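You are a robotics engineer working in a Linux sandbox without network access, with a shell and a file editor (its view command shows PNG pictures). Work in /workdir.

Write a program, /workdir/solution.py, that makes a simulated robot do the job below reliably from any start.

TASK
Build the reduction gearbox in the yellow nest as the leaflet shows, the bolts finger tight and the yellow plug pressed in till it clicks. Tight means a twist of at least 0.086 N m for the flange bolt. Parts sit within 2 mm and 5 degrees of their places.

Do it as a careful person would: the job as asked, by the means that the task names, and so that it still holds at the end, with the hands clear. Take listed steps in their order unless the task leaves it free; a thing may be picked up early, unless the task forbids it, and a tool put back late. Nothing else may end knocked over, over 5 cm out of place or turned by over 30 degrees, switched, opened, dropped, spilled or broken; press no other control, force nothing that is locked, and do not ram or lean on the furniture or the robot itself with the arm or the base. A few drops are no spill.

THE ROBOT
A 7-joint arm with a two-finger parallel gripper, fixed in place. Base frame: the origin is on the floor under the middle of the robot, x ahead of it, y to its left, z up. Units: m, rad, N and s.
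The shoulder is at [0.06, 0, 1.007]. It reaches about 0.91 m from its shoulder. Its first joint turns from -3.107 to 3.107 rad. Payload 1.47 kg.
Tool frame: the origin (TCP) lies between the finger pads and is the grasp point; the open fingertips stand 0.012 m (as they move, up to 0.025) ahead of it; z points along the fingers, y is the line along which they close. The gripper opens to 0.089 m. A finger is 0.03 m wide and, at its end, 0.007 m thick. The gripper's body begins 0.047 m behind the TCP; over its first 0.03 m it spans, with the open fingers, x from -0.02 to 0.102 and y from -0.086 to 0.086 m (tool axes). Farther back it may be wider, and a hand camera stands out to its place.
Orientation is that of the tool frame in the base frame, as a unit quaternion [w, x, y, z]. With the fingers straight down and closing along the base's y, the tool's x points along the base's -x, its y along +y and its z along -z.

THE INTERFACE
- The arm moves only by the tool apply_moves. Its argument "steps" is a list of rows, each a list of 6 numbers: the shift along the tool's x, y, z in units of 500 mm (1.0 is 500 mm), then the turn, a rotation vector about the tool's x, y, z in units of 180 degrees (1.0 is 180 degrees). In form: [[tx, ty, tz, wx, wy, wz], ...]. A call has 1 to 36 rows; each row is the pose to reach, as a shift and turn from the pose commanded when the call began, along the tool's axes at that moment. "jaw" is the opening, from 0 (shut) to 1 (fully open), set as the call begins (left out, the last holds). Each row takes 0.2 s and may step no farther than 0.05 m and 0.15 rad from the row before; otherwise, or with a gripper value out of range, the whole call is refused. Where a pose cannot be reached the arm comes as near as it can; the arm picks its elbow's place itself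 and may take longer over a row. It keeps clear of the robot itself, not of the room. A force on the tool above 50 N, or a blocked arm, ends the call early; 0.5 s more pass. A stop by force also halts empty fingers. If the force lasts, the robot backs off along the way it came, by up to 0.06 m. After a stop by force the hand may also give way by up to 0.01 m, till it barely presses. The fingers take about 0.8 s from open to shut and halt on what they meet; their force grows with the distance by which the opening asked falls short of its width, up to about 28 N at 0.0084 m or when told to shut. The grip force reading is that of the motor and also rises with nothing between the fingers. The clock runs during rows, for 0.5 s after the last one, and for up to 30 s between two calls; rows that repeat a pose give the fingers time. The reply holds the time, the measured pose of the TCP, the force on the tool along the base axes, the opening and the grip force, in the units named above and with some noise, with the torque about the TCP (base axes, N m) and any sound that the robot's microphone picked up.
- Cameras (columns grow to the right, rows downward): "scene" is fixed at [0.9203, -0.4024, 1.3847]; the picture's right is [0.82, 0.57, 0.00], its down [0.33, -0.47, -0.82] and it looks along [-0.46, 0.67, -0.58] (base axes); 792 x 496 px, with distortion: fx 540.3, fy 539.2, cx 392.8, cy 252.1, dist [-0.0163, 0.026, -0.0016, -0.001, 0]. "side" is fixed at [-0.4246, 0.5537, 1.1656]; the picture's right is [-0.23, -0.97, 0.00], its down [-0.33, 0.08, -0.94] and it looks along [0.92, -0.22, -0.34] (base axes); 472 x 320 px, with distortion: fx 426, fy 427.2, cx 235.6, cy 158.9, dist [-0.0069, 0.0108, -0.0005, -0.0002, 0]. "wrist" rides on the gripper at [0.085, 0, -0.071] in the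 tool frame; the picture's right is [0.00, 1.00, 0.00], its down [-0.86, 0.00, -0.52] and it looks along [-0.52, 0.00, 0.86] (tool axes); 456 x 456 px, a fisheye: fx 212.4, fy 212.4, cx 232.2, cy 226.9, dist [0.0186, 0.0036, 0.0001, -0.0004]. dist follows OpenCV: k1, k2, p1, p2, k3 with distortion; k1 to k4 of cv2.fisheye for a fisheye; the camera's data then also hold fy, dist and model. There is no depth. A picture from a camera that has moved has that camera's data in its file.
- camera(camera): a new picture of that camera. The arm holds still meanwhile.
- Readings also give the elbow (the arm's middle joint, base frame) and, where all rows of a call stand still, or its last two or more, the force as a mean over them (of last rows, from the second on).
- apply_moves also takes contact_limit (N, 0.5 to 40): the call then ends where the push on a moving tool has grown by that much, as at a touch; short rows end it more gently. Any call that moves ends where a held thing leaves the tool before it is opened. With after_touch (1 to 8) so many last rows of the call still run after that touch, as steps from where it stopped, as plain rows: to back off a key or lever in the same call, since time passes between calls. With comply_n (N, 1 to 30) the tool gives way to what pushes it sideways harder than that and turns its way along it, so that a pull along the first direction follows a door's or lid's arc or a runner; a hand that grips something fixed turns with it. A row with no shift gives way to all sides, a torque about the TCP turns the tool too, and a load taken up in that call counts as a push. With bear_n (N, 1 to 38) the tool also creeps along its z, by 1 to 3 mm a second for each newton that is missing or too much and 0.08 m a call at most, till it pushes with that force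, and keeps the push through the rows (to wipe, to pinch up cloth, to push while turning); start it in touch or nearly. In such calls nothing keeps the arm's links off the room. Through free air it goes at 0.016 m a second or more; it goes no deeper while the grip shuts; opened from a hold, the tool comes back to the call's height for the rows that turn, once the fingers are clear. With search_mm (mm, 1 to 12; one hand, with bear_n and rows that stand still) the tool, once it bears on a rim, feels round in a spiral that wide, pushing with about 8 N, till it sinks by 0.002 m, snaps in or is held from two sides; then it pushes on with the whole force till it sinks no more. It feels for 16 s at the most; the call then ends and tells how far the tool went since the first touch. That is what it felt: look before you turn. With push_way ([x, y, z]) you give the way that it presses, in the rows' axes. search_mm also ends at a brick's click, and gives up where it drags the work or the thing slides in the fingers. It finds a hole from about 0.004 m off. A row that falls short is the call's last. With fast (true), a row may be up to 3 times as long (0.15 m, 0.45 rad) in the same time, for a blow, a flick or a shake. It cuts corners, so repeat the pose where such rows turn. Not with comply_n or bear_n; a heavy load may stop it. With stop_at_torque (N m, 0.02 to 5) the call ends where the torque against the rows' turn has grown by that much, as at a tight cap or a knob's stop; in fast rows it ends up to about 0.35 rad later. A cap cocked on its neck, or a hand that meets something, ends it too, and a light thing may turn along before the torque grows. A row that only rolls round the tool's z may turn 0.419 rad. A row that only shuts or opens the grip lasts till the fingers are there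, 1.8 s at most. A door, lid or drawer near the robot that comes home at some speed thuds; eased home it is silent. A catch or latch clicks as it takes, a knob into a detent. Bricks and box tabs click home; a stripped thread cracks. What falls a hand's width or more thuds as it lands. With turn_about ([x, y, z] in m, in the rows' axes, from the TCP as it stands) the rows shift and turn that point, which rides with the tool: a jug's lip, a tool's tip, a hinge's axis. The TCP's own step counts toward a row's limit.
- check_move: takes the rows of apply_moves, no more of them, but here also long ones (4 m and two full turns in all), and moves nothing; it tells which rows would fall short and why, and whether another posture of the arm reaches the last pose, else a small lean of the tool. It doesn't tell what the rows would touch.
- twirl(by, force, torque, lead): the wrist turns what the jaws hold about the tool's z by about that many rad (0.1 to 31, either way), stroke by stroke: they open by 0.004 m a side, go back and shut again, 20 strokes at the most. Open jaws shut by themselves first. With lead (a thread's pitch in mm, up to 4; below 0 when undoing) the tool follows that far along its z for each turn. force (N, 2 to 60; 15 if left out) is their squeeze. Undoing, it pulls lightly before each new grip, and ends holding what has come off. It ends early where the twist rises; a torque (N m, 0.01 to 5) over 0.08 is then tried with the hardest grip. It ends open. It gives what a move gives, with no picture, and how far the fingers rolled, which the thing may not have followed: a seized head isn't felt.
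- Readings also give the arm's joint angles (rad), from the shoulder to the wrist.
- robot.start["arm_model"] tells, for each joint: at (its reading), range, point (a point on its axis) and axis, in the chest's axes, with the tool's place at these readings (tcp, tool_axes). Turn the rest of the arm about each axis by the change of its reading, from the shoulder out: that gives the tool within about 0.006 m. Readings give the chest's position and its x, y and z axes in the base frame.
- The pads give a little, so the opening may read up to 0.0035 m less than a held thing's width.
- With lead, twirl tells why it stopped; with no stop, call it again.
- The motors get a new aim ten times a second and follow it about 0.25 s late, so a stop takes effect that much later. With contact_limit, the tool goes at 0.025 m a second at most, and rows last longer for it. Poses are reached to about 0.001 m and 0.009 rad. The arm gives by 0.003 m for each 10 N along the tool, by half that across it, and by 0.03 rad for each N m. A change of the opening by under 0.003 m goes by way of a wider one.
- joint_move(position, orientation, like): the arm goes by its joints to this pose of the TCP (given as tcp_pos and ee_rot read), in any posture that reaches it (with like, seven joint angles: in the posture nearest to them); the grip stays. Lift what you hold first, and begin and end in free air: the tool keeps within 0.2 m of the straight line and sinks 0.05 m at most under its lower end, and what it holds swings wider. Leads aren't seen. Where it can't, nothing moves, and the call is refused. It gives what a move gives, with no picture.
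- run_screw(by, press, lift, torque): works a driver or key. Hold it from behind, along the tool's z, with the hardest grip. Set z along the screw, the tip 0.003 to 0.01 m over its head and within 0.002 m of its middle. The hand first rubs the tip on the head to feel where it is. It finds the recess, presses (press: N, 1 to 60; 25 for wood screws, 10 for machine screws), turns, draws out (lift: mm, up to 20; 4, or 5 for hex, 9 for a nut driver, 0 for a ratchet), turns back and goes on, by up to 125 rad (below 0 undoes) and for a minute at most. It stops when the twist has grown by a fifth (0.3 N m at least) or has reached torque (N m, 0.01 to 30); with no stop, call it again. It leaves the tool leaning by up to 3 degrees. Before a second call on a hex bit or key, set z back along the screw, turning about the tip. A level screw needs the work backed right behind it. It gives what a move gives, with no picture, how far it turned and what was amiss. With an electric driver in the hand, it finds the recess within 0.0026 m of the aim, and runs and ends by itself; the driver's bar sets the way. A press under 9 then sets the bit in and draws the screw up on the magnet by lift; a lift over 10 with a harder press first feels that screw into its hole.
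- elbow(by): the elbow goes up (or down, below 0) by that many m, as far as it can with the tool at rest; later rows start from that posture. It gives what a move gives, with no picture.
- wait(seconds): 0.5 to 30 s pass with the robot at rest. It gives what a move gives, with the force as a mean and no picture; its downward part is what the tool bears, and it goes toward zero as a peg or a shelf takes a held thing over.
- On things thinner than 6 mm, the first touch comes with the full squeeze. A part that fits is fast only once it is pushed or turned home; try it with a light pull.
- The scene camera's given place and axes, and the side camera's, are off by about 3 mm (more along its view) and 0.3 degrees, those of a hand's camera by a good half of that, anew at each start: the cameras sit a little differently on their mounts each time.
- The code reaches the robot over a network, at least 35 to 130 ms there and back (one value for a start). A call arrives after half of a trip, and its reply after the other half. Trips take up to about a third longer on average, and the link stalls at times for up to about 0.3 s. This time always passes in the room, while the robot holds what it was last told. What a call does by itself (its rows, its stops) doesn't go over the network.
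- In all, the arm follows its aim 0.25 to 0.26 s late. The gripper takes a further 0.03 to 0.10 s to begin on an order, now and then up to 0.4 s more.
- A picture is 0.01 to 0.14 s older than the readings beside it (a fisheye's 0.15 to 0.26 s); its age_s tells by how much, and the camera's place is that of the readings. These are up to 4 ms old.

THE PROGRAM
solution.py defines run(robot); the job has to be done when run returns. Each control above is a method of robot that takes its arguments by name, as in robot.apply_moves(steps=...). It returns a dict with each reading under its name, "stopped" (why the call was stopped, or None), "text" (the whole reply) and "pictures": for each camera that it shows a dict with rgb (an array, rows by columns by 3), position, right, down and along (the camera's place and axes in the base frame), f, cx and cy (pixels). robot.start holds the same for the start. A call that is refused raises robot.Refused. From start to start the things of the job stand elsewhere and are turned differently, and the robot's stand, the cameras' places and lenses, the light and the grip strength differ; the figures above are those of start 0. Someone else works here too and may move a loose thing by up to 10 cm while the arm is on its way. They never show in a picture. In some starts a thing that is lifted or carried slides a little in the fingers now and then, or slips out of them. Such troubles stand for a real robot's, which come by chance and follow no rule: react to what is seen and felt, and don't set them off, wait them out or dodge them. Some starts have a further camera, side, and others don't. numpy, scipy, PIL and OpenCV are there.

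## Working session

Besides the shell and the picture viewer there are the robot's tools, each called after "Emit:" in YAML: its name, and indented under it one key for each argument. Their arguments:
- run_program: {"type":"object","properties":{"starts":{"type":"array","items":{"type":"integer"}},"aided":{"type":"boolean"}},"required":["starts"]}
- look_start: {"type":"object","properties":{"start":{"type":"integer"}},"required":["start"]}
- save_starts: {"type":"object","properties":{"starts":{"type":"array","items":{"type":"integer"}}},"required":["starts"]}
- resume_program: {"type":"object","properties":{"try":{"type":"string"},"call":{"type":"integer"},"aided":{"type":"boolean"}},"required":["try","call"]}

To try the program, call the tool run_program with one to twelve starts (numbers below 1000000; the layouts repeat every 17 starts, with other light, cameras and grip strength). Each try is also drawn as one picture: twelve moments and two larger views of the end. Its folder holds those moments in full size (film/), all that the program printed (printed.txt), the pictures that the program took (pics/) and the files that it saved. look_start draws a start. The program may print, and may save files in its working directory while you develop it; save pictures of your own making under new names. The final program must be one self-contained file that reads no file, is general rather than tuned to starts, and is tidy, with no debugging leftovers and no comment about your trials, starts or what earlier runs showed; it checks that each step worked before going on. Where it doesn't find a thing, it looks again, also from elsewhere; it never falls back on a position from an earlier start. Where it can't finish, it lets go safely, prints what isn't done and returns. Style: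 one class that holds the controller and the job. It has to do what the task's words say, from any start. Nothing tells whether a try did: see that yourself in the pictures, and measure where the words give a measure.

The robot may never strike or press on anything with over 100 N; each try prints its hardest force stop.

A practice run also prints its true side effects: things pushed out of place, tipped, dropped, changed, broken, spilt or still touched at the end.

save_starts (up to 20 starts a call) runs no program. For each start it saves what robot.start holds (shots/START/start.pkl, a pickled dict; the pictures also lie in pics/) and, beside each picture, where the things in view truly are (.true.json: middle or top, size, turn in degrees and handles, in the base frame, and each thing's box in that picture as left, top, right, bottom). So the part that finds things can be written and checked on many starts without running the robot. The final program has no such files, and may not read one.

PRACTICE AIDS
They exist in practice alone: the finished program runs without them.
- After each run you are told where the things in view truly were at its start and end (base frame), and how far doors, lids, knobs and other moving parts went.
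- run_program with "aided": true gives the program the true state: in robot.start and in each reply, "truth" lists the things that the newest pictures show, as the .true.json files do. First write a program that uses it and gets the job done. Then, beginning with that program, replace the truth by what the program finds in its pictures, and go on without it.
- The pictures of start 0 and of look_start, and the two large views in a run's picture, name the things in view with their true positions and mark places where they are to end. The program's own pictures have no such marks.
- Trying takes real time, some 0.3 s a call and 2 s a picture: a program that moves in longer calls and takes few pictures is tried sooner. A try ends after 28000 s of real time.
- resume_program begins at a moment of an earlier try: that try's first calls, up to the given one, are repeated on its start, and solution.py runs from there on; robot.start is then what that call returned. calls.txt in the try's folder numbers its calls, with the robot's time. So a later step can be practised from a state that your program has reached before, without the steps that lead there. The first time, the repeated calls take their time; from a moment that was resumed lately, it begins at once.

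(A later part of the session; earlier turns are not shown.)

View /workdir/v/m.png

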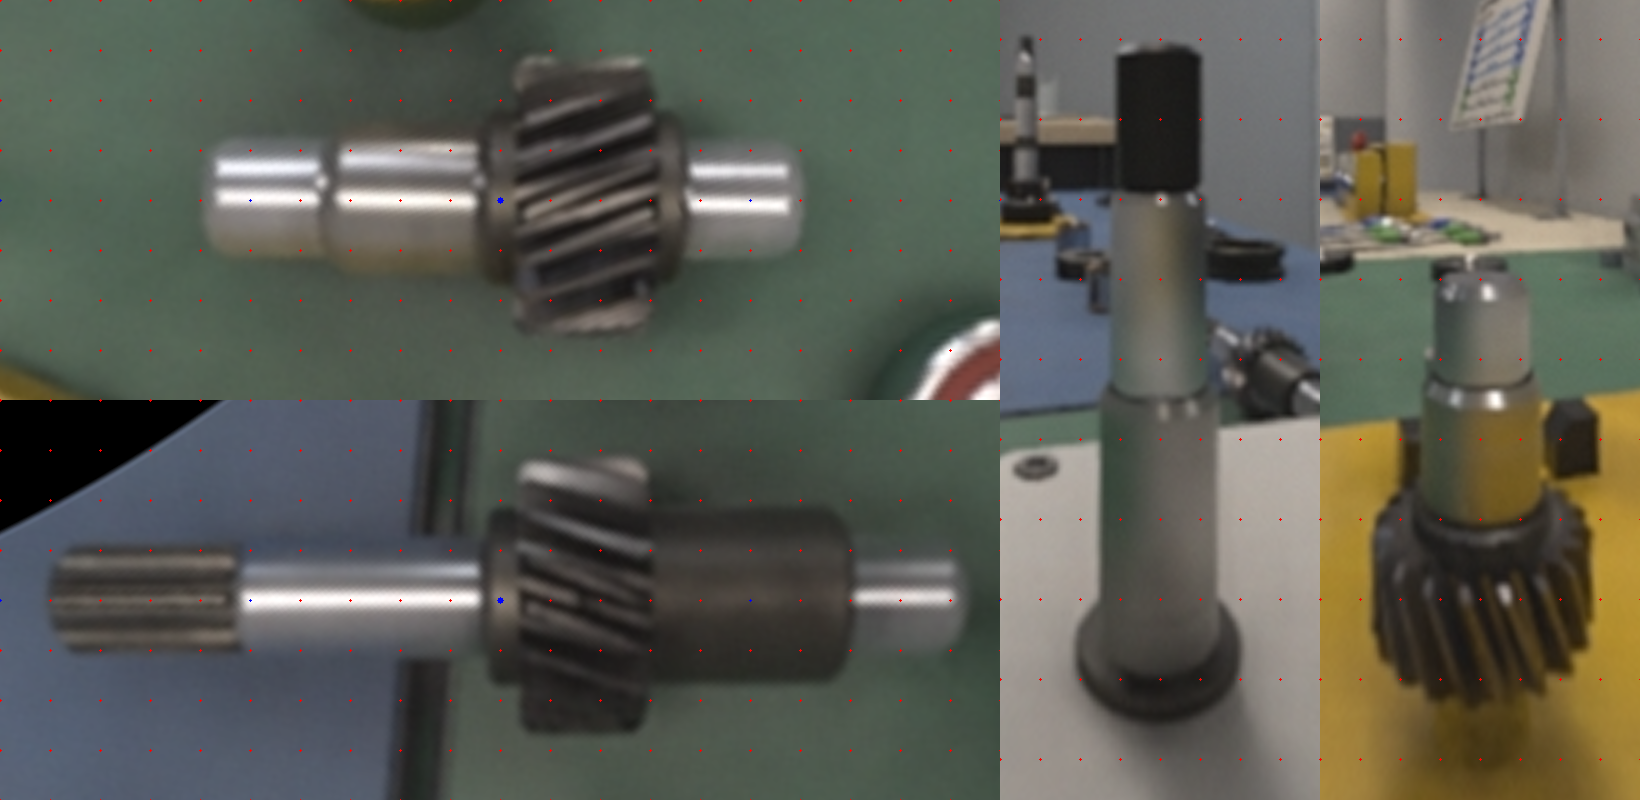

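```bash
cd /workdir; ls; ls dev runs data; cat dev/lib.py; cat solution.py
```

```text
data
dev
pics
runs
shots
solution.py
start0
tab.py
v
data:
survey0.pkl
survey1.pkl
survey10.pkl
survey11.pkl
survey12.pkl
survey13.pkl
survey14.pkl
survey15.pkl
survey16.pkl
survey2.pkl
survey3.pkl
survey4.pkl
survey5.pkl
survey6.pkl
survey7.pkl
survey8.pkl
survey9.pkl

dev:
__pycache__
crop.py
fit.py
lib.py
mont.py
t1.py
t2.py
t3.py
t4.py
t5.py
t6.py

runs:
002_start0
003_start0
004_start10
004_start12
004_start15
005_start0
006_start0
006_start1
006_start2
006_start3
006_start4
006_start5
006_start6
006_start7
006_start8
007_start10
007_start11
007_start12
007_start13
007_start14
007_start15
007_start16
007_start9
import numpy as np, cv2, pickle, json
from scipy.spatial.transform import Rotation as Rot
def rays(p, uv):
    uv=np.asarray(uv,float).reshape(-1,1,2)
    K=np.array([[p['f'],0,p['cx']],[0,p.get('fy',p['f']),p['cy']],[0,0,1]])
    if p['model']=='fisheye': n=cv2.fisheye.undistortPoints(uv,K,np.array(p['dist'],float))
    else: n=cv2.undistortPoints(uv,K,np.array(p['dist'],float))
    n=n.reshape(-1,2)
    d=n[:,:1]*np.array(p['right'])+n[:,1:]*np.array(p['down'])+np.array(p['along'])
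    return d/np.linalg.norm(d,axis=1,keepdims=True)
def onplane(p,uv,z):
    d=rays(p,uv); o=np.array(p['position'])
    return o+d*((z-o[2])/d[:,2:])
def proj(p,X):
    X=np.asarray(X,float); c=(X-np.array(p['position']))@np.array([p['right'],p['down'],p['along']]).T
    x,y,z=c[...,0],c[...,1],c[...,2]; k=p['dist']
    if p['model']=='fisheye':
        r=np.hypot(x,y)+1e-12; t=np.arctan2(r,z); t2=t*t
        s=t*(1+t2*(k[0]+t2*(k[1]+t2*(k[2]+t2*k[3]))))/r; a,b=x*s,y*s
    else:
        a,b=x/z,y/z; r2=a*a+b*b; g=1+r2*(k[0]+r2*(k[1]+r2*k[4]))
        a,b=a*g+2*k[2]*a*b+k[3]*(r2+2*a*a), b*g+k[2]*(r2+2*b*b)+2*k[3]*a*b
    return np.stack([a*p['f']+p['cx'],b*p.get('fy',p['f'])+p['cy']],-1)
def tri(ps,uvs):
    A=np.zeros((3,3));b=np.zeros(3)
    for p,uv in zip(ps,uvs):
        d=rays(p,uv)[0];M=np.eye(3)-np.outer(d,d);A+=M;b+=M@np.array(p['position'])
    return np.linalg.solve(A,b)
def qR(q): return Rot.from_quat([q[1],q[2],q[3],q[0]]).as_matrix()
def Rq(R):
    q=Rot.from_matrix(R).as_quat(); return [q[3],q[0],q[1],q[2]]
def down(yaw,pitch=0):
    """fingers down; yaw = heading of -x tool (the way the camera looks); pitch tilts fingers toward heading"""
    return Rot.from_euler('z',yaw).as_matrix()@Rot.from_euler('y',-pitch).as_matrix()@np.diag([-1.,1,-1])

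CAM=np.array([0.085,0,-0.071])
class Arm:
    def __init__(s,robot):
        s.r=robot; s.last=robot.start; s.sync()
    def sync(s): s.cp=s.p; s.cR=s.R
    @property
    def p(s): return np.array(s.last['tcp_pos'])
    @property
    def R(s): return qR(s.last['ee_rot'])
    @property
    def F(s): return np.array(s.last['wrist_force'])
    def path(s,pts,step=0.045,hold=0,rstep=0.14,**kw):
        poses=[];p0,R0=s.cp,s.cR
        for p,R in pts:
            p=np.array(p,float); R=R0 if R is None else R
            w=Rot.from_matrix(R0.T@R).as_rotvec()
            n=max(1,int(np.ceil(max(np.linalg.norm(p-p0)/step,np.linalg.norm(w)/rstep))))
            poses+=[(p0+(p-p0)*i/n,R0@Rot.from_rotvec(w*i/n).as_matrix()) for i in range(1,n+1)]
            p0,R0=p,R
        poses+=[poses[-1]]*hold
        while poses:
            m=0
            while m<min(36,len(poses)) and Rot.from_matrix(s.cR.T@poses[m][1]).magnitude()<3.0: m+=1
            c,poses=poses[:m],poses[m:]
            rows=[list(s.cR.T@(p-s.cp)/0.5)+list(Rot.from_matrix(s.cR.T@R).as_rotvec()/np.pi) for p,R in c]
            s.last=s.r.apply_moves(steps=rows,**kw)
            s.cp,s.cR=c[-1]
            if s.last['stopped']: s.sync(); break
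        return s.last
    def go(s,p,R=None,**kw): return s.path([(p,R)],**kw)
    def pic(s,cam='wrist',name=None):
        r=s.r.camera(camera=cam); p=r['pictures'][cam]
        if 'tcp_pos' in r: s.last=r
        if name: pickle.dump(r,open(name+'.pkl','wb'))
        return p
    def say(s,tag=''):
        l=s.last
        e=Rot.from_matrix(s.R@s.cR.T).as_rotvec()
        print(tag,'t',l['clock'],'p',l['tcp_pos'],'err',((s.p-s.cp)*1e3).round(1),(e*1e3).round(0),'F',l['wrist_force'],'w',l['width'],'g',l['gripper_force'],l['stopped'] or '')
SH=np.array([0.06,0,1.007])
def reach(p,R):
    z=R[:,2]; d=np.array(p)-0.2468*z-SH; h=d@z; rho=np.linalg.norm(d-h*z)
    return np.hypot(rho-0.076,h)
def azim(p): return np.arctan2(p[1]-SH[1],p[0]-SH[0])
def wrap(a): return (a+np.pi)%(2*np.pi)-np.pi
def yaw_of(R): return np.arctan2(-R[0,1],R[1,1])
def travel(a,p,R,up=0.93,hold=3,**kw):
    p=np.array(p,float); p0=a.cp.copy(); R0=a.cR
    y0=azim(p0)+np.pi+wrap(yaw_of(R0)-azim(p0)-np.pi); y1=azim(p)+np.pi+wrap(yaw_of(R)-azim(p)-np.pi)
    t0=Rot.from_matrix(Rot.from_euler('z',-y0).as_matrix()@R0@np.diag([-1.,1,-1])).as_rotvec()
    t1=Rot.from_matrix(Rot.from_euler('z',-y1).as_matrix()@R@np.diag([-1.,1,-1])).as_rotvec()
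    A=np.array([*p0[:2],max(up,p0[2])]);B=np.array([*p[:2],max(up,p[2])])
    n=max(1,int(np.ceil(max(np.linalg.norm(B-A)/0.044,np.hypot(abs(y1-y0),np.linalg.norm(t1-t0))/0.135))))
    pts=[(A,R0)] if A[2]>p0[2] else []
    for i in range(1,n+1):
        f=i/n; pts.append((A+(B-A)*f,Rot.from_euler('z',y0+(y1-y0)*f).as_matrix()@Rot.from_rotvec(t0+(t1-t0)*f).as_matrix()@np.diag([-1.,1,-1])))
    if B[2]>p[2]: pts.append((p,R))
    r=a.path(pts,hold=hold,**kw)
    if np.linalg.norm(a.p-a.cp)>0.006: print('SHORT',r['text']); a.sync()
    return r
def truth(r,name): return [t for t in r['truth'] if name in t['name']] if isinstance(r['truth'],list) else [t for t in r['truth']['things'] if name in t['name']]
import sys,time,os
sys.path.insert(0,'/workdir/dev')
from lib import *
from t4 import rough
SURVEY=[(-0.42,-0.05,0.28,30,0),(-0.2,-0.17,0.23,30,0),(0.02,-0.17,0.27,30,0),(0.25,0.0,0.24,20,10),
        (0.36,0.06,0.27,-90,-15),(0.13,0.03,0.23,-90,0),(-0.12,0.03,0.27,-90,-15),(-0.33,0.06,0.23,-90,0),
        (-0.25,0.0,0.27,160,10),(0.0,-0.17,0.23,150,0),(0.22,-0.17,0.27,150,0),(0.44,-0.05,0.24,150,0)]
def run(robot):
    a=Arm(robot); t0=time.time()
    b=rough(robot.start['pictures']['scene']); c=np.array(b[1:3]);y=np.radians(b[5])
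    if np.array([-np.sin(y),np.cos(y)])@c<0:y+=np.pi
    U=np.array([np.cos(y),np.sin(y)]);V=np.array([-np.sin(y),np.cos(y)])
    views=[]
    for u,v,h,hd,pit in SURVEY:
        cam=np.array([*(c+u*U+v*V),0.73+h])
        for _ in range(60):
            yaw=y+np.radians(hd)
            for _ in range(2):
                R=down(yaw,np.radians(pit)); p=cam-R@CAM
                rel=(yaw-azim(p))%(2*np.pi); yaw=azim(p)+np.clip(rel,0.45,2*np.pi-0.45)
            R=down(yaw,np.radians(pit)); p=cam-R@CAM
            if reach(p,R)<0.625: break
            d=p-SH; cam[:2]-=0.01*d[:2]/np.linalg.norm(d[:2])
        travel(a,p,R,0,hold=4)
        pic=a.pic('wrist'); pic['tcp']=a.p; pic['quat']=a.last['ee_rot']; pic['joints']=a.last['joint angles']; pic['cmd']=(a.cp,a.cR); views.append(pic)
    pickle.dump(dict(views=views,c=c,yaw=y),open('survey.pkl','wb'))
    print(round(time.time()-t0),a.last['clock'])
```

```bash
cd /workdir; cat dev/fit.py dev/t2.py dev/t4.py dev/t5.py dev/t6.py dev/crop.py dev/mont.py
```

```text
import sys; sys.path.insert(0,'/workdir/dev')
from lib import *; from mont import *
from scipy.optimize import least_squares
def corr(p,c):
    A=np.array([p['right'],p['down'],p['along']]); U,_,Vt=np.linalg.svd(A); A=U@Vt
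    q=dict(p); q['position']=np.array(p['position'])+c[:3]@A
    q['right'],q['down'],q['along']=Rot.from_rotvec(c[3:6]).as_matrix().T@A@Rot.from_rotvec(c[6:9]).as_matrix().T
    return q
def samp(img,uv):
    uv=np.asarray(uv,np.float32); sh=uv.shape[:-1]; uv=uv.reshape(-1,sh[-1],2)
    from scipy.ndimage import map_coordinates
    return map_coordinates(img,[uv[...,1],uv[...,0]],order=1,mode='nearest').reshape(sh)
def edges(img,uv,n,reach,sign):
    t=np.arange(-reach-1,reach+1.01,0.25)
    pr=samp(img,uv[:,None]+n[:,None]*t[None,:,None])
    g=pr[:,8:]-pr[:,:-8]; t=t[4:-4]
    g=np.where(sign[:,None]==0,abs(g),g*sign[:,None])
    from scipy.ndimage import gaussian_filter1d
    g=gaussian_filter1d(g,1.5,axis=1,mode='nearest')
    k=g.argmax(1); ok=(k>0)&(k<len(t)-1); k=k.clip(1,len(t)-2); i=np.arange(len(k))
    a,b,c=g[i,k-1],g[i,k],g[i,k+1]
    return t[k]+0.25*0.5*(a-c)/np.minimum(a-2*b+c,-1e-9), b*ok
def circ(c,r,n=32):
    a=np.arange(n)*2*np.pi/n; N=np.stack([np.cos(a),np.sin(a),0*a],1)
    return np.array(c)+r*N,N
def feat(p,kind):
    if kind not in p:
        f=p['rgb'].astype(np.float32)
        p[kind]={'red':f[...,0]-f[...,1],'gray':f.mean(2),'yellow':f[...,0]-f[...,2],'green':f[...,1]-0.5*(f[...,0]+f[...,2])}[kind]
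    return p[kind]
def free(uv):
    u,v=uv[...,0],uv[...,1]
    return (np.hypot(u-232,v-227)<228)&(v>4)&(u>4)&(u<451)&((v<252)|((v<345)&(abs(u-232)<66)))
def fit(model,x0,views,reaches=(4,2,1.5),minstr=8,cam=None,verbose=True,prior=None):
    """model(x)->list of (X,N,kind,sign); x[:9]=camera corr if cam is None"""
    x=np.array(x0,float)
    for rc in reaches:
        obs=[];M=model(x)
        for vi,p in enumerate(views):
            q=corr(p,x[:9] if cam is None else cam)
            for mi,(X,N,kind,sign) in enumerate(M):
                uv=proj(q,X); ok=free(uv)
                if ok.mean()<0.9: continue
                T=np.cross([0,0,1.],N); t=proj(q,X+1e-4*T)-uv; n=np.stack([t[:,1],-t[:,0]],1); n/=np.linalg.norm(n,axis=1,keepdims=True)
                n*=np.sign(((proj(q,X+1e-4*N)-uv)*n).sum(1))[:,None]
                d,s=edges(feat(p,kind),uv,n,rc,np.full(len(X),sign)); ok&=s>minstr
                if ok.mean()>0.5: obs.append((vi,mi,ok,(uv+n*d[:,None])[ok],n[ok]))
        def res(x,split=False):
            M=model(x); Q=[corr(p,x[:9] if cam is None else cam) for p in views]
            r=[((proj(Q[vi],M[mi][0][ok])-m)*n).sum(1) for vi,mi,ok,m,n in obs]
            if split: return r
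            if prior is not None: r.append(prior(x))
            return np.concatenate(r)
        s=least_squares(res,x,loss='cauchy',f_scale=0.3,x_scale=1e-3,diff_step=None); x=s.x
    r=res(x); 
    if verbose: print('n',len(r),'mad px',np.median(abs(r)).round(3),'curves',len(obs))
    return x,np.sqrt(np.diag(np.linalg.pinv(s.jac.T@s.jac)))*np.median(abs(r))*1.5,(obs,res(x,True))
import sys; sys.path.insert(0,'/workdir/dev')
from fit import *
np.set_printoptions(suppress=True,precision=2,linewidth=150)
def ring(p,c,z,r=0.010):
    """centre of the red ring on plane z as seen in p -> pixel of the centre"""
    c=np.array([*c[:2],z]); a=np.arange(32)*np.pi/16; N=np.stack([np.cos(a),np.sin(a),0*a],1); t=np.linspace(-0.0045,0.0045,19)
    f=p['rgb'].astype(np.float32); red=f[...,0]-0.5*(f[...,1]+f[...,2])
    for _ in range(4):
        uv=proj(p,c+N[:,None]*(r+t)[None,:,None])
        if free(uv).mean()<1: return None
        pr=samp(red,uv); top=pr.max(1,keepdims=True)
        if np.percentile(top,10)<15: return None
        w=np.clip(pr-0.45*top,0,None); d=(w*t).sum(1)/(w.sum(1)+1e-9)
        s=np.linalg.lstsq(np.c_[N[:,:2],np.ones(32)],d,rcond=None)[0]; c[:2]+=s[:2]
    return proj(p,c),s[2]
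def calib(V,B,free_=np.ones(9),verbose=True):
    obs=[(i,j,*m) for i,p in enumerate(V) for j,b in enumerate(B) if (m:=ring(p,b,0.7415)) is not None]
    def res(x):
        Q=[corr(p,x[:9]*free_) for p in V]
        return np.concatenate([proj(Q[i],[*x[10+2*j:12+2*j],x[9]])-m for i,j,m,_ in obs]+[x[:9]/0.03])
    s=least_squares(res,np.r_[np.zeros(9),0.7415,B.ravel()],loss='cauchy',f_scale=0.2,x_scale=1e-3)
    r=s.fun[:-9]; sg=np.median(abs(r))*1.5
    print(len(obs),'rms',r.std().round(3),'sig',sg.round(3),'r',np.mean([o[3] for o in obs])*1e3,'\n',s.x[:10]*1e3,'\n',np.sqrt(np.diag(np.linalg.pinv(s.jac.T@s.jac)))[:10]*sg*1e3,'\n',(s.x[10:]-B.ravel())*1e3)
    return s.x
if __name__=='__main__':
  B=np.array([[0.664,0.051],[0.433,0.327],[0.46,0.194],[0.697,0.335],[0.55,0.218],[0.592,0.14]])
  V1=[load(f'runs/003_start0/C{k}.pkl') for k in range(9)]; V2=[load(f'runs/005_start0/B{k}.pkl') for k in range(8)]
  for V in (V1,V2,V1+V2): calib(V,B)
  calib(V2,B,np.r_[np.ones(6),np.zeros(3)]);calib(V2,B,np.r_[np.zeros(6),np.ones(3)])
import sys; sys.path.insert(0,'/workdir/dev')
from crop import *
np.set_printoptions(suppress=True,precision=3,linewidth=170)
def rough(p,z=0.742,s=0.004):
    X,Y=np.meshgrid(np.arange(-0.9,1.0,s),np.arange(-0.95,0.95,s))
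    P=np.stack([X,Y,0*X+z],-1); uv=proj(p,P).astype(np.float32)
    ok=((P-p['position'])@p['along']>0.45*np.linalg.norm(P-p['position'],axis=-1))
    im=cv2.remap(p['rgb'],uv[...,0],uv[...,1],cv2.INTER_LINEAR).astype(np.float32)*ok[...,None]
    r,g,b=np.moveaxis(im,-1,0)
    green=((g>1.12*r)&(g>1.02*b)&(g>30)).astype(np.uint8)
    green=cv2.morphologyEx(green,cv2.MORPH_OPEN,np.ones((5,5)))
    yel=((r>1.9*b)&(g>1.6*b)&(r>0.95*g)&(r>60)).astype(np.uint8)
    yel=cv2.morphologyEx(yel,cv2.MORPH_OPEN,np.ones((3,3)))
    best=None
    for c in cv2.findContours(yel,cv2.RETR_EXTERNAL,cv2.CHAIN_APPROX_SIMPLE)[0]:
        (x,y),(w,h),ang=cv2.minAreaRect(c)
        if w<h: w,h,ang=h,w,ang+90
        m=np.zeros_like(yel);cv2.drawContours(m,[c],-1,1,15);cv2.drawContours(m,[c],-1,0,-1)
        sc=abs(w*s-0.214)+abs(h*s-0.142)+0.1*(1-green[m>0].mean())
        if best is None or sc<best[0]: best=(sc,X[0,0]+x*s,Y[0,0]+y*s,w*s,h*s,ang)
    return best
if __name__=='__main__':
  ims=[]
  for i in range(17):
    d=pickle.load(open(f'shots/{i}/start.pkl','rb'));P=d['pictures']
    b=rough(P['scene']); print(i,np.array(b),[np.array(rough(P[k]) or [0])[:3] for k in ('side','wrist')])
    c=np.array(b[1:3]);y=np.radians(b[5])
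    if np.array([-np.sin(y),np.cos(y)])@c<0:y+=np.pi
    ims.append(lab(ortho(P['scene'],c,y,0.73,.55,.4,0.003,0.1),str(i)))
  mont(ims,5,'v/m.png')
import sys,glob; sys.path.insert(0,'/workdir/dev')
from t2 import *
def truths(i):
    T={}
    for f in glob.glob(f'/workdir/shots/{i}/pics/*.true.json'):
        for t in json.load(open(f))['things']: T[(t['name'],tuple(t['centre']))]=t
    return list(T.values())
if __name__=='__main__':
  for i in range(0,17,2):
    V=pickle.load(open(f'data/survey{i}.pkl','rb'))['views']
    A=[];b=[];E=[]
    for v in V:
        X=np.array([v['right'],v['down'],v['along']]).T; p=v['tcp']-[0.4,0.3,0.9]
        A.append(np.c_[np.eye(3),X,-np.array([[0,-p[2],p[1]],[p[2],0,-p[0]],[-p[1],p[0],0]])]); b.append(v['position']-v['tcp'])
    A=np.vstack(A);b=np.concatenate(b)
    x=np.linalg.lstsq(A[:,:6],b,rcond=None)[0]; x2=np.linalg.lstsq(A,b,rcond=None)[0]
    print(i,x*1e3,(A[:,:6]@x-b).reshape(-1,3).std(0)*1e3,'|',x2[6:]*1e3,(A@x2-b).reshape(-1,3).std(0)*1e3)
    B=np.array([t['centre'][:2] for t in truths(i) if 'bearing' in t['name']])
    import io,contextlib
    with contextlib.redirect_stdout(io.StringIO()) as f: c=calib(V,B)
    print('    ',f.getvalue().split('\n')[0][:26],c[:10]*1e3,'off',(c[10:].reshape(-1,2)-B).mean(0)*1e3,(c[10:].reshape(-1,2)-B).std(0)*1e3)
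import sys,io,contextlib; sys.path.insert(0,'/workdir/dev')
from t5 import *; from crop import *
def cal(i):
    V=pickle.load(open(f'data/survey{i}.pkl','rb'))['views']
    A=np.vstack([np.c_[np.eye(3),np.array([v['right'],v['down'],v['along']]).T] for v in V]); b=np.concatenate([v['position']-v['tcp'] for v in V])
    o=np.linalg.lstsq(A,b,rcond=None)[0][:3]
    B=np.array([t['centre'][:2] for t in truths(i) if 'bearing' in t['name']])
    with contextlib.redirect_stdout(io.StringIO()): c=calib(V,B)
    def f(p):
        q=corr(p,c[:9]); q['position']=q['position']-o; return q
    return f,[f(v) for v in V]
def vert(p,c,z0,z1,hw,s=0.0002):
    d=np.array(c[:2])-p['position'][:2]; d/=np.linalg.norm(d); r=np.array([d[1],-d[0]])
    U,Z=np.meshgrid(np.arange(-hw,hw,s),np.arange(z1,z0,-s))
    uv=proj(p,np.stack([c[0]+r[0]*U,c[1]+r[1]*U,Z],-1)).astype(np.float32)
    im=cv2.remap(np.ascontiguousarray(p['rgb'][...,::-1]),uv[...,0],uv[...,1],cv2.INTER_CUBIC)
    for z in np.arange(0.73,z1,0.01):
        for u in np.arange(-0.02,0.021,0.005): cv2.circle(im,(int((u+hw)/s),int((z1-z)/s)),1,(0,0,255),-1)
    return im
if __name__=='__main__':
    f12,_=cal(12); f15,V15=cal(15)
    a=ortho(f12(load('runs/004_start12/lay1.pkl')),(0.299,0.25),np.radians(68+90),0.742,.05,.02,0.0001,0.005)
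    b=ortho(f15(load('runs/004_start15/sis1.pkl')),(0.583,0.057),np.radians(50+90),0.742,.05,.02,0.0001,0.005)
    c=vert(f15(load('runs/004_start15/pds1.pkl')),(0.54,0.191),0.735,0.835,0.02,0.000125)
    d=vert(f15(load('runs/004_start15/lay0.pkl')),(0.279,0.395),0.735,0.835,0.02,0.000125)
    cv2.imwrite('v/m.png',np.hstack([np.vstack([a[:400],b[:400]]),c[:800],d[:800]]))
import sys; sys.path.insert(0,'/workdir/dev')
from lib import *; from mont import *
def virt(p,tgt,size,n=420,up=(0,0,1)):
    """pinhole re-view centred on tgt, 'size' metres wide at the target"""
    o=np.array(p['position']);t=np.array(tgt,float);a=t-o;a/=np.linalg.norm(a)
    upv=np.array(up,float)
    if abs(a@upv)>0.97: upv=np.array(p['down'])
    r=np.cross(a,upv);r/=np.linalg.norm(r);d=np.cross(a,r)
    g=(np.arange(n)-n/2+.5)*size/n;U,V=np.meshgrid(g,g)
    uv=proj(p,t+U[...,None]*r+V[...,None]*d).astype(np.float32)
    return cv2.remap(np.ascontiguousarray(p['rgb'][...,::-1]),uv[...,0],uv[...,1],cv2.INTER_CUBIC)
def lab(im,s): cv2.putText(im,s,(3,16),0,0.55,(0,255,255),1); return im
def ortho(p,c,yaw,z,hx,hy,s=0.00025,grid=0.01):
    ca,sa=np.cos(yaw),np.sin(yaw)
    U,V=np.meshgrid(np.arange(-hx,hx,s),np.arange(hy,-hy,-s))
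    X=np.stack([c[0]+ca*U-sa*V,c[1]+sa*U+ca*V,0*U+z],-1)
    uv=proj(p,X).astype(np.float32)
    im=cv2.remap(np.ascontiguousarray(p['rgb'][...,::-1]),uv[...,0],uv[...,1],cv2.INTER_CUBIC)
    if grid:
        for gx in np.arange(-int(hx/grid),int(hx/grid)+1):
            for gy in np.arange(-int(hy/grid),int(hy/grid)+1):
                cv2.circle(im,(int(round((gx*grid+hx)/s)),int(round((hy-gy*grid)/s))),3 if gx==0 and gy==0 else 1,(0,0,255) if gx%5 or gy%5 else (255,0,0),-1)
    return im
import sys,pickle,cv2,numpy as np
def mont(ims,cols,out):
    h=max(i.shape[0] for i in ims);w=max(i.shape[1] for i in ims)
    ims=[cv2.copyMakeBorder(i,0,h-i.shape[0],0,w-i.shape[1],cv2.BORDER_CONSTANT) for i in ims]
    while len(ims)%cols: ims.append(ims[0]*0)
    cv2.imwrite(out,np.vstack([np.hstack(ims[k:k+cols]) for k in range(0,len(ims),cols)]))
def load(f,cam='wrist'): return pickle.load(open(f,'rb'))['pictures'][cam]
if __name__=='__main__':
    d,cols,sc=sys.argv[1],int(sys.argv[2]),float(sys.argv[3])
    ims=[]
    for n in sys.argv[4:]:
        im=load(f'{d}/{n}.pkl')['rgb'][...,::-1]
        im=cv2.resize(im,None,fx=sc,fy=sc,interpolation=cv2.INTER_CUBIC)
        cv2.putText(im,n,(3,18),0,0.6,(0,255,255),1); ims.append(im)
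    mont(ims,cols,'/workdir/v/m.png')
```

View /workdir/v/leaf.png

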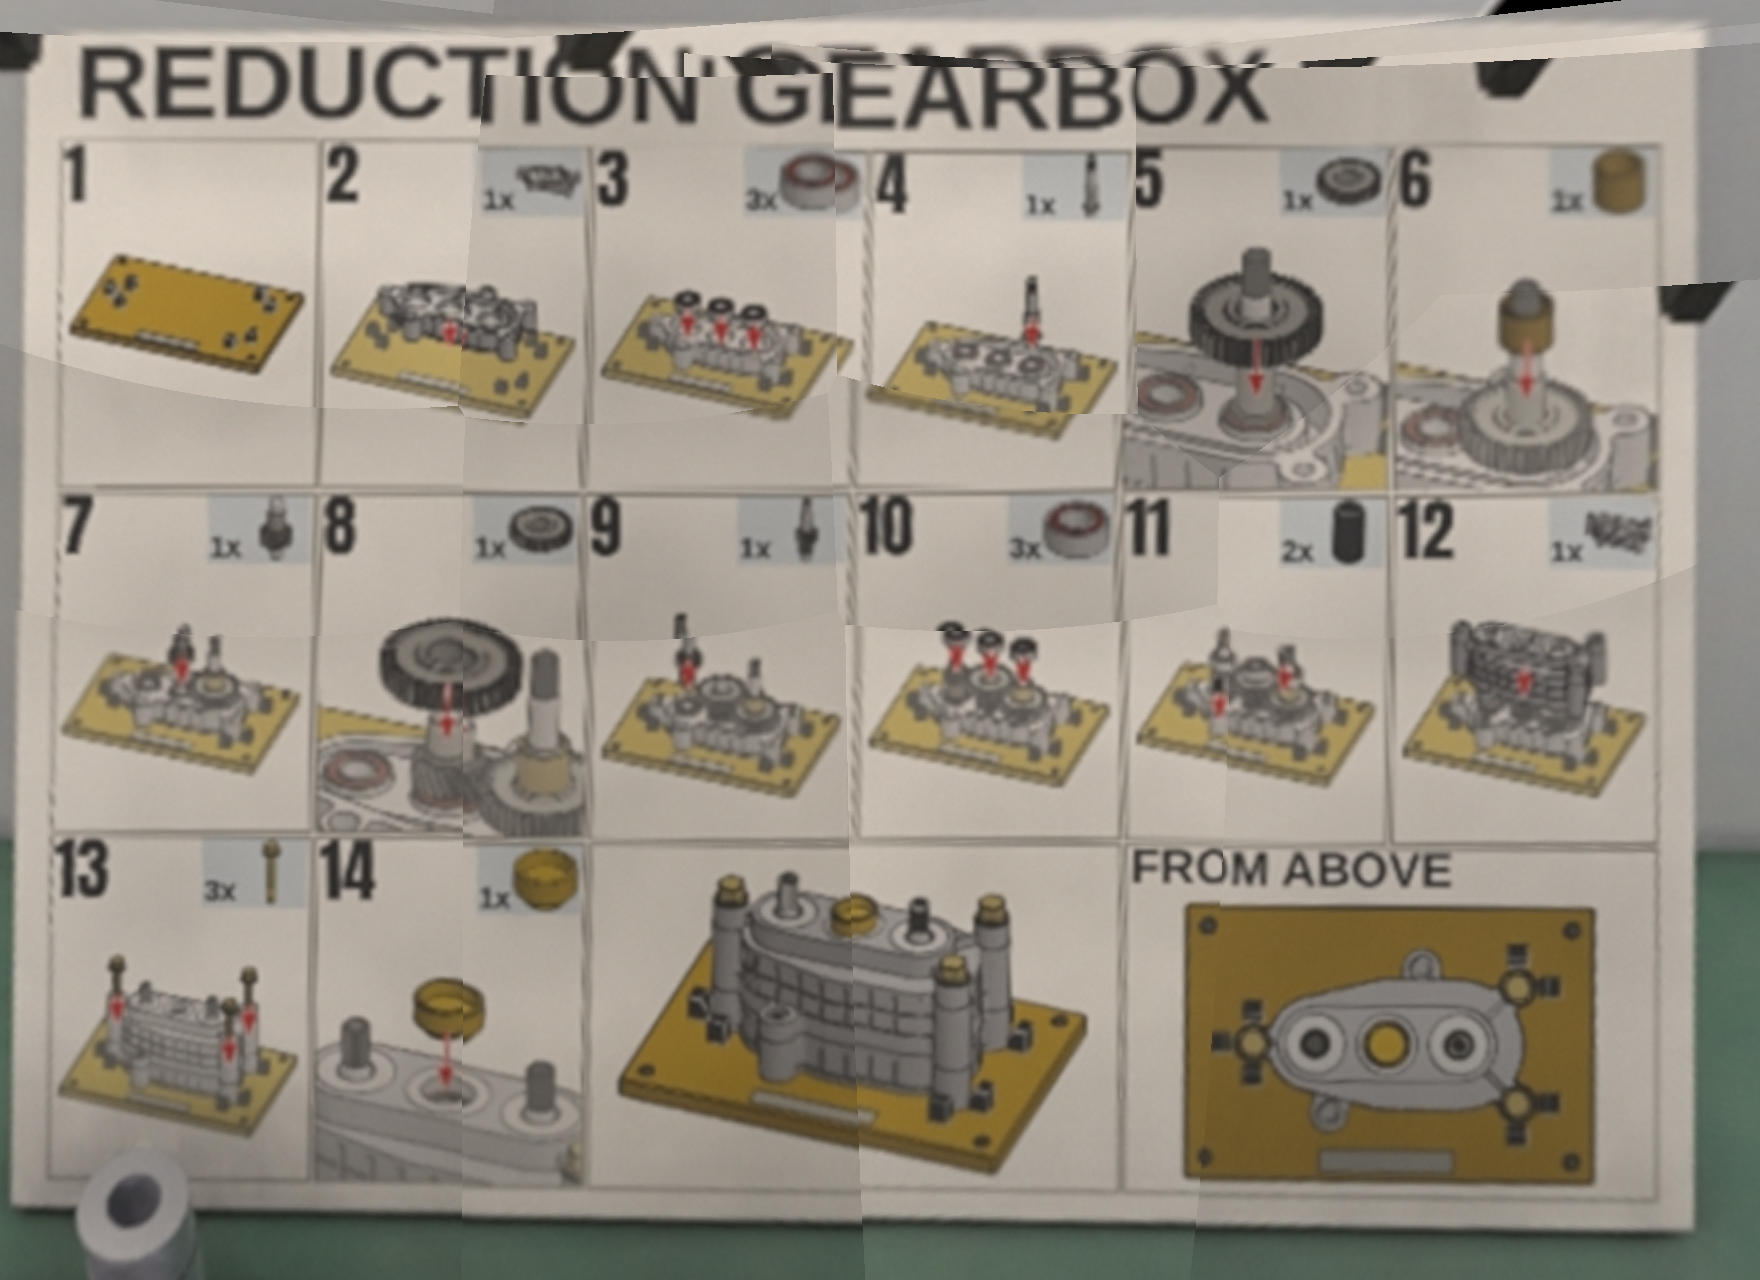

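Emit:
look_start:
  start: 6

```text
clock: 0.0
tcp_pos: [0.3929, 0.2952, 0.992]
ee_rot: [0.0, 0.0, 1.0, 0.0]
wrist_force: [-0.3, 0.4, -0.5]
ft_torque: [-0.01, 0.02, 0.0]
width: 0.0887
gripper_force: 0.1
joint angles: [0.733, -0.098, -0.007, 2.077, 0.0, 1.162, -2.414]
elbow: [0.0797, 0.0164, 1.3037]
chest position: [0.0001, -0.0, 1.0069]
chest axes: [[1.0, -0.0002, 0.0], [0.0002, 1.0, 0.0], [0.0, 0.0, 1.0]]
pictures: runs/008_start6/pics/000_scene.png, runs/008_start6/pics/000_wrist.png, runs/008_start6/pics/000_side.png
```

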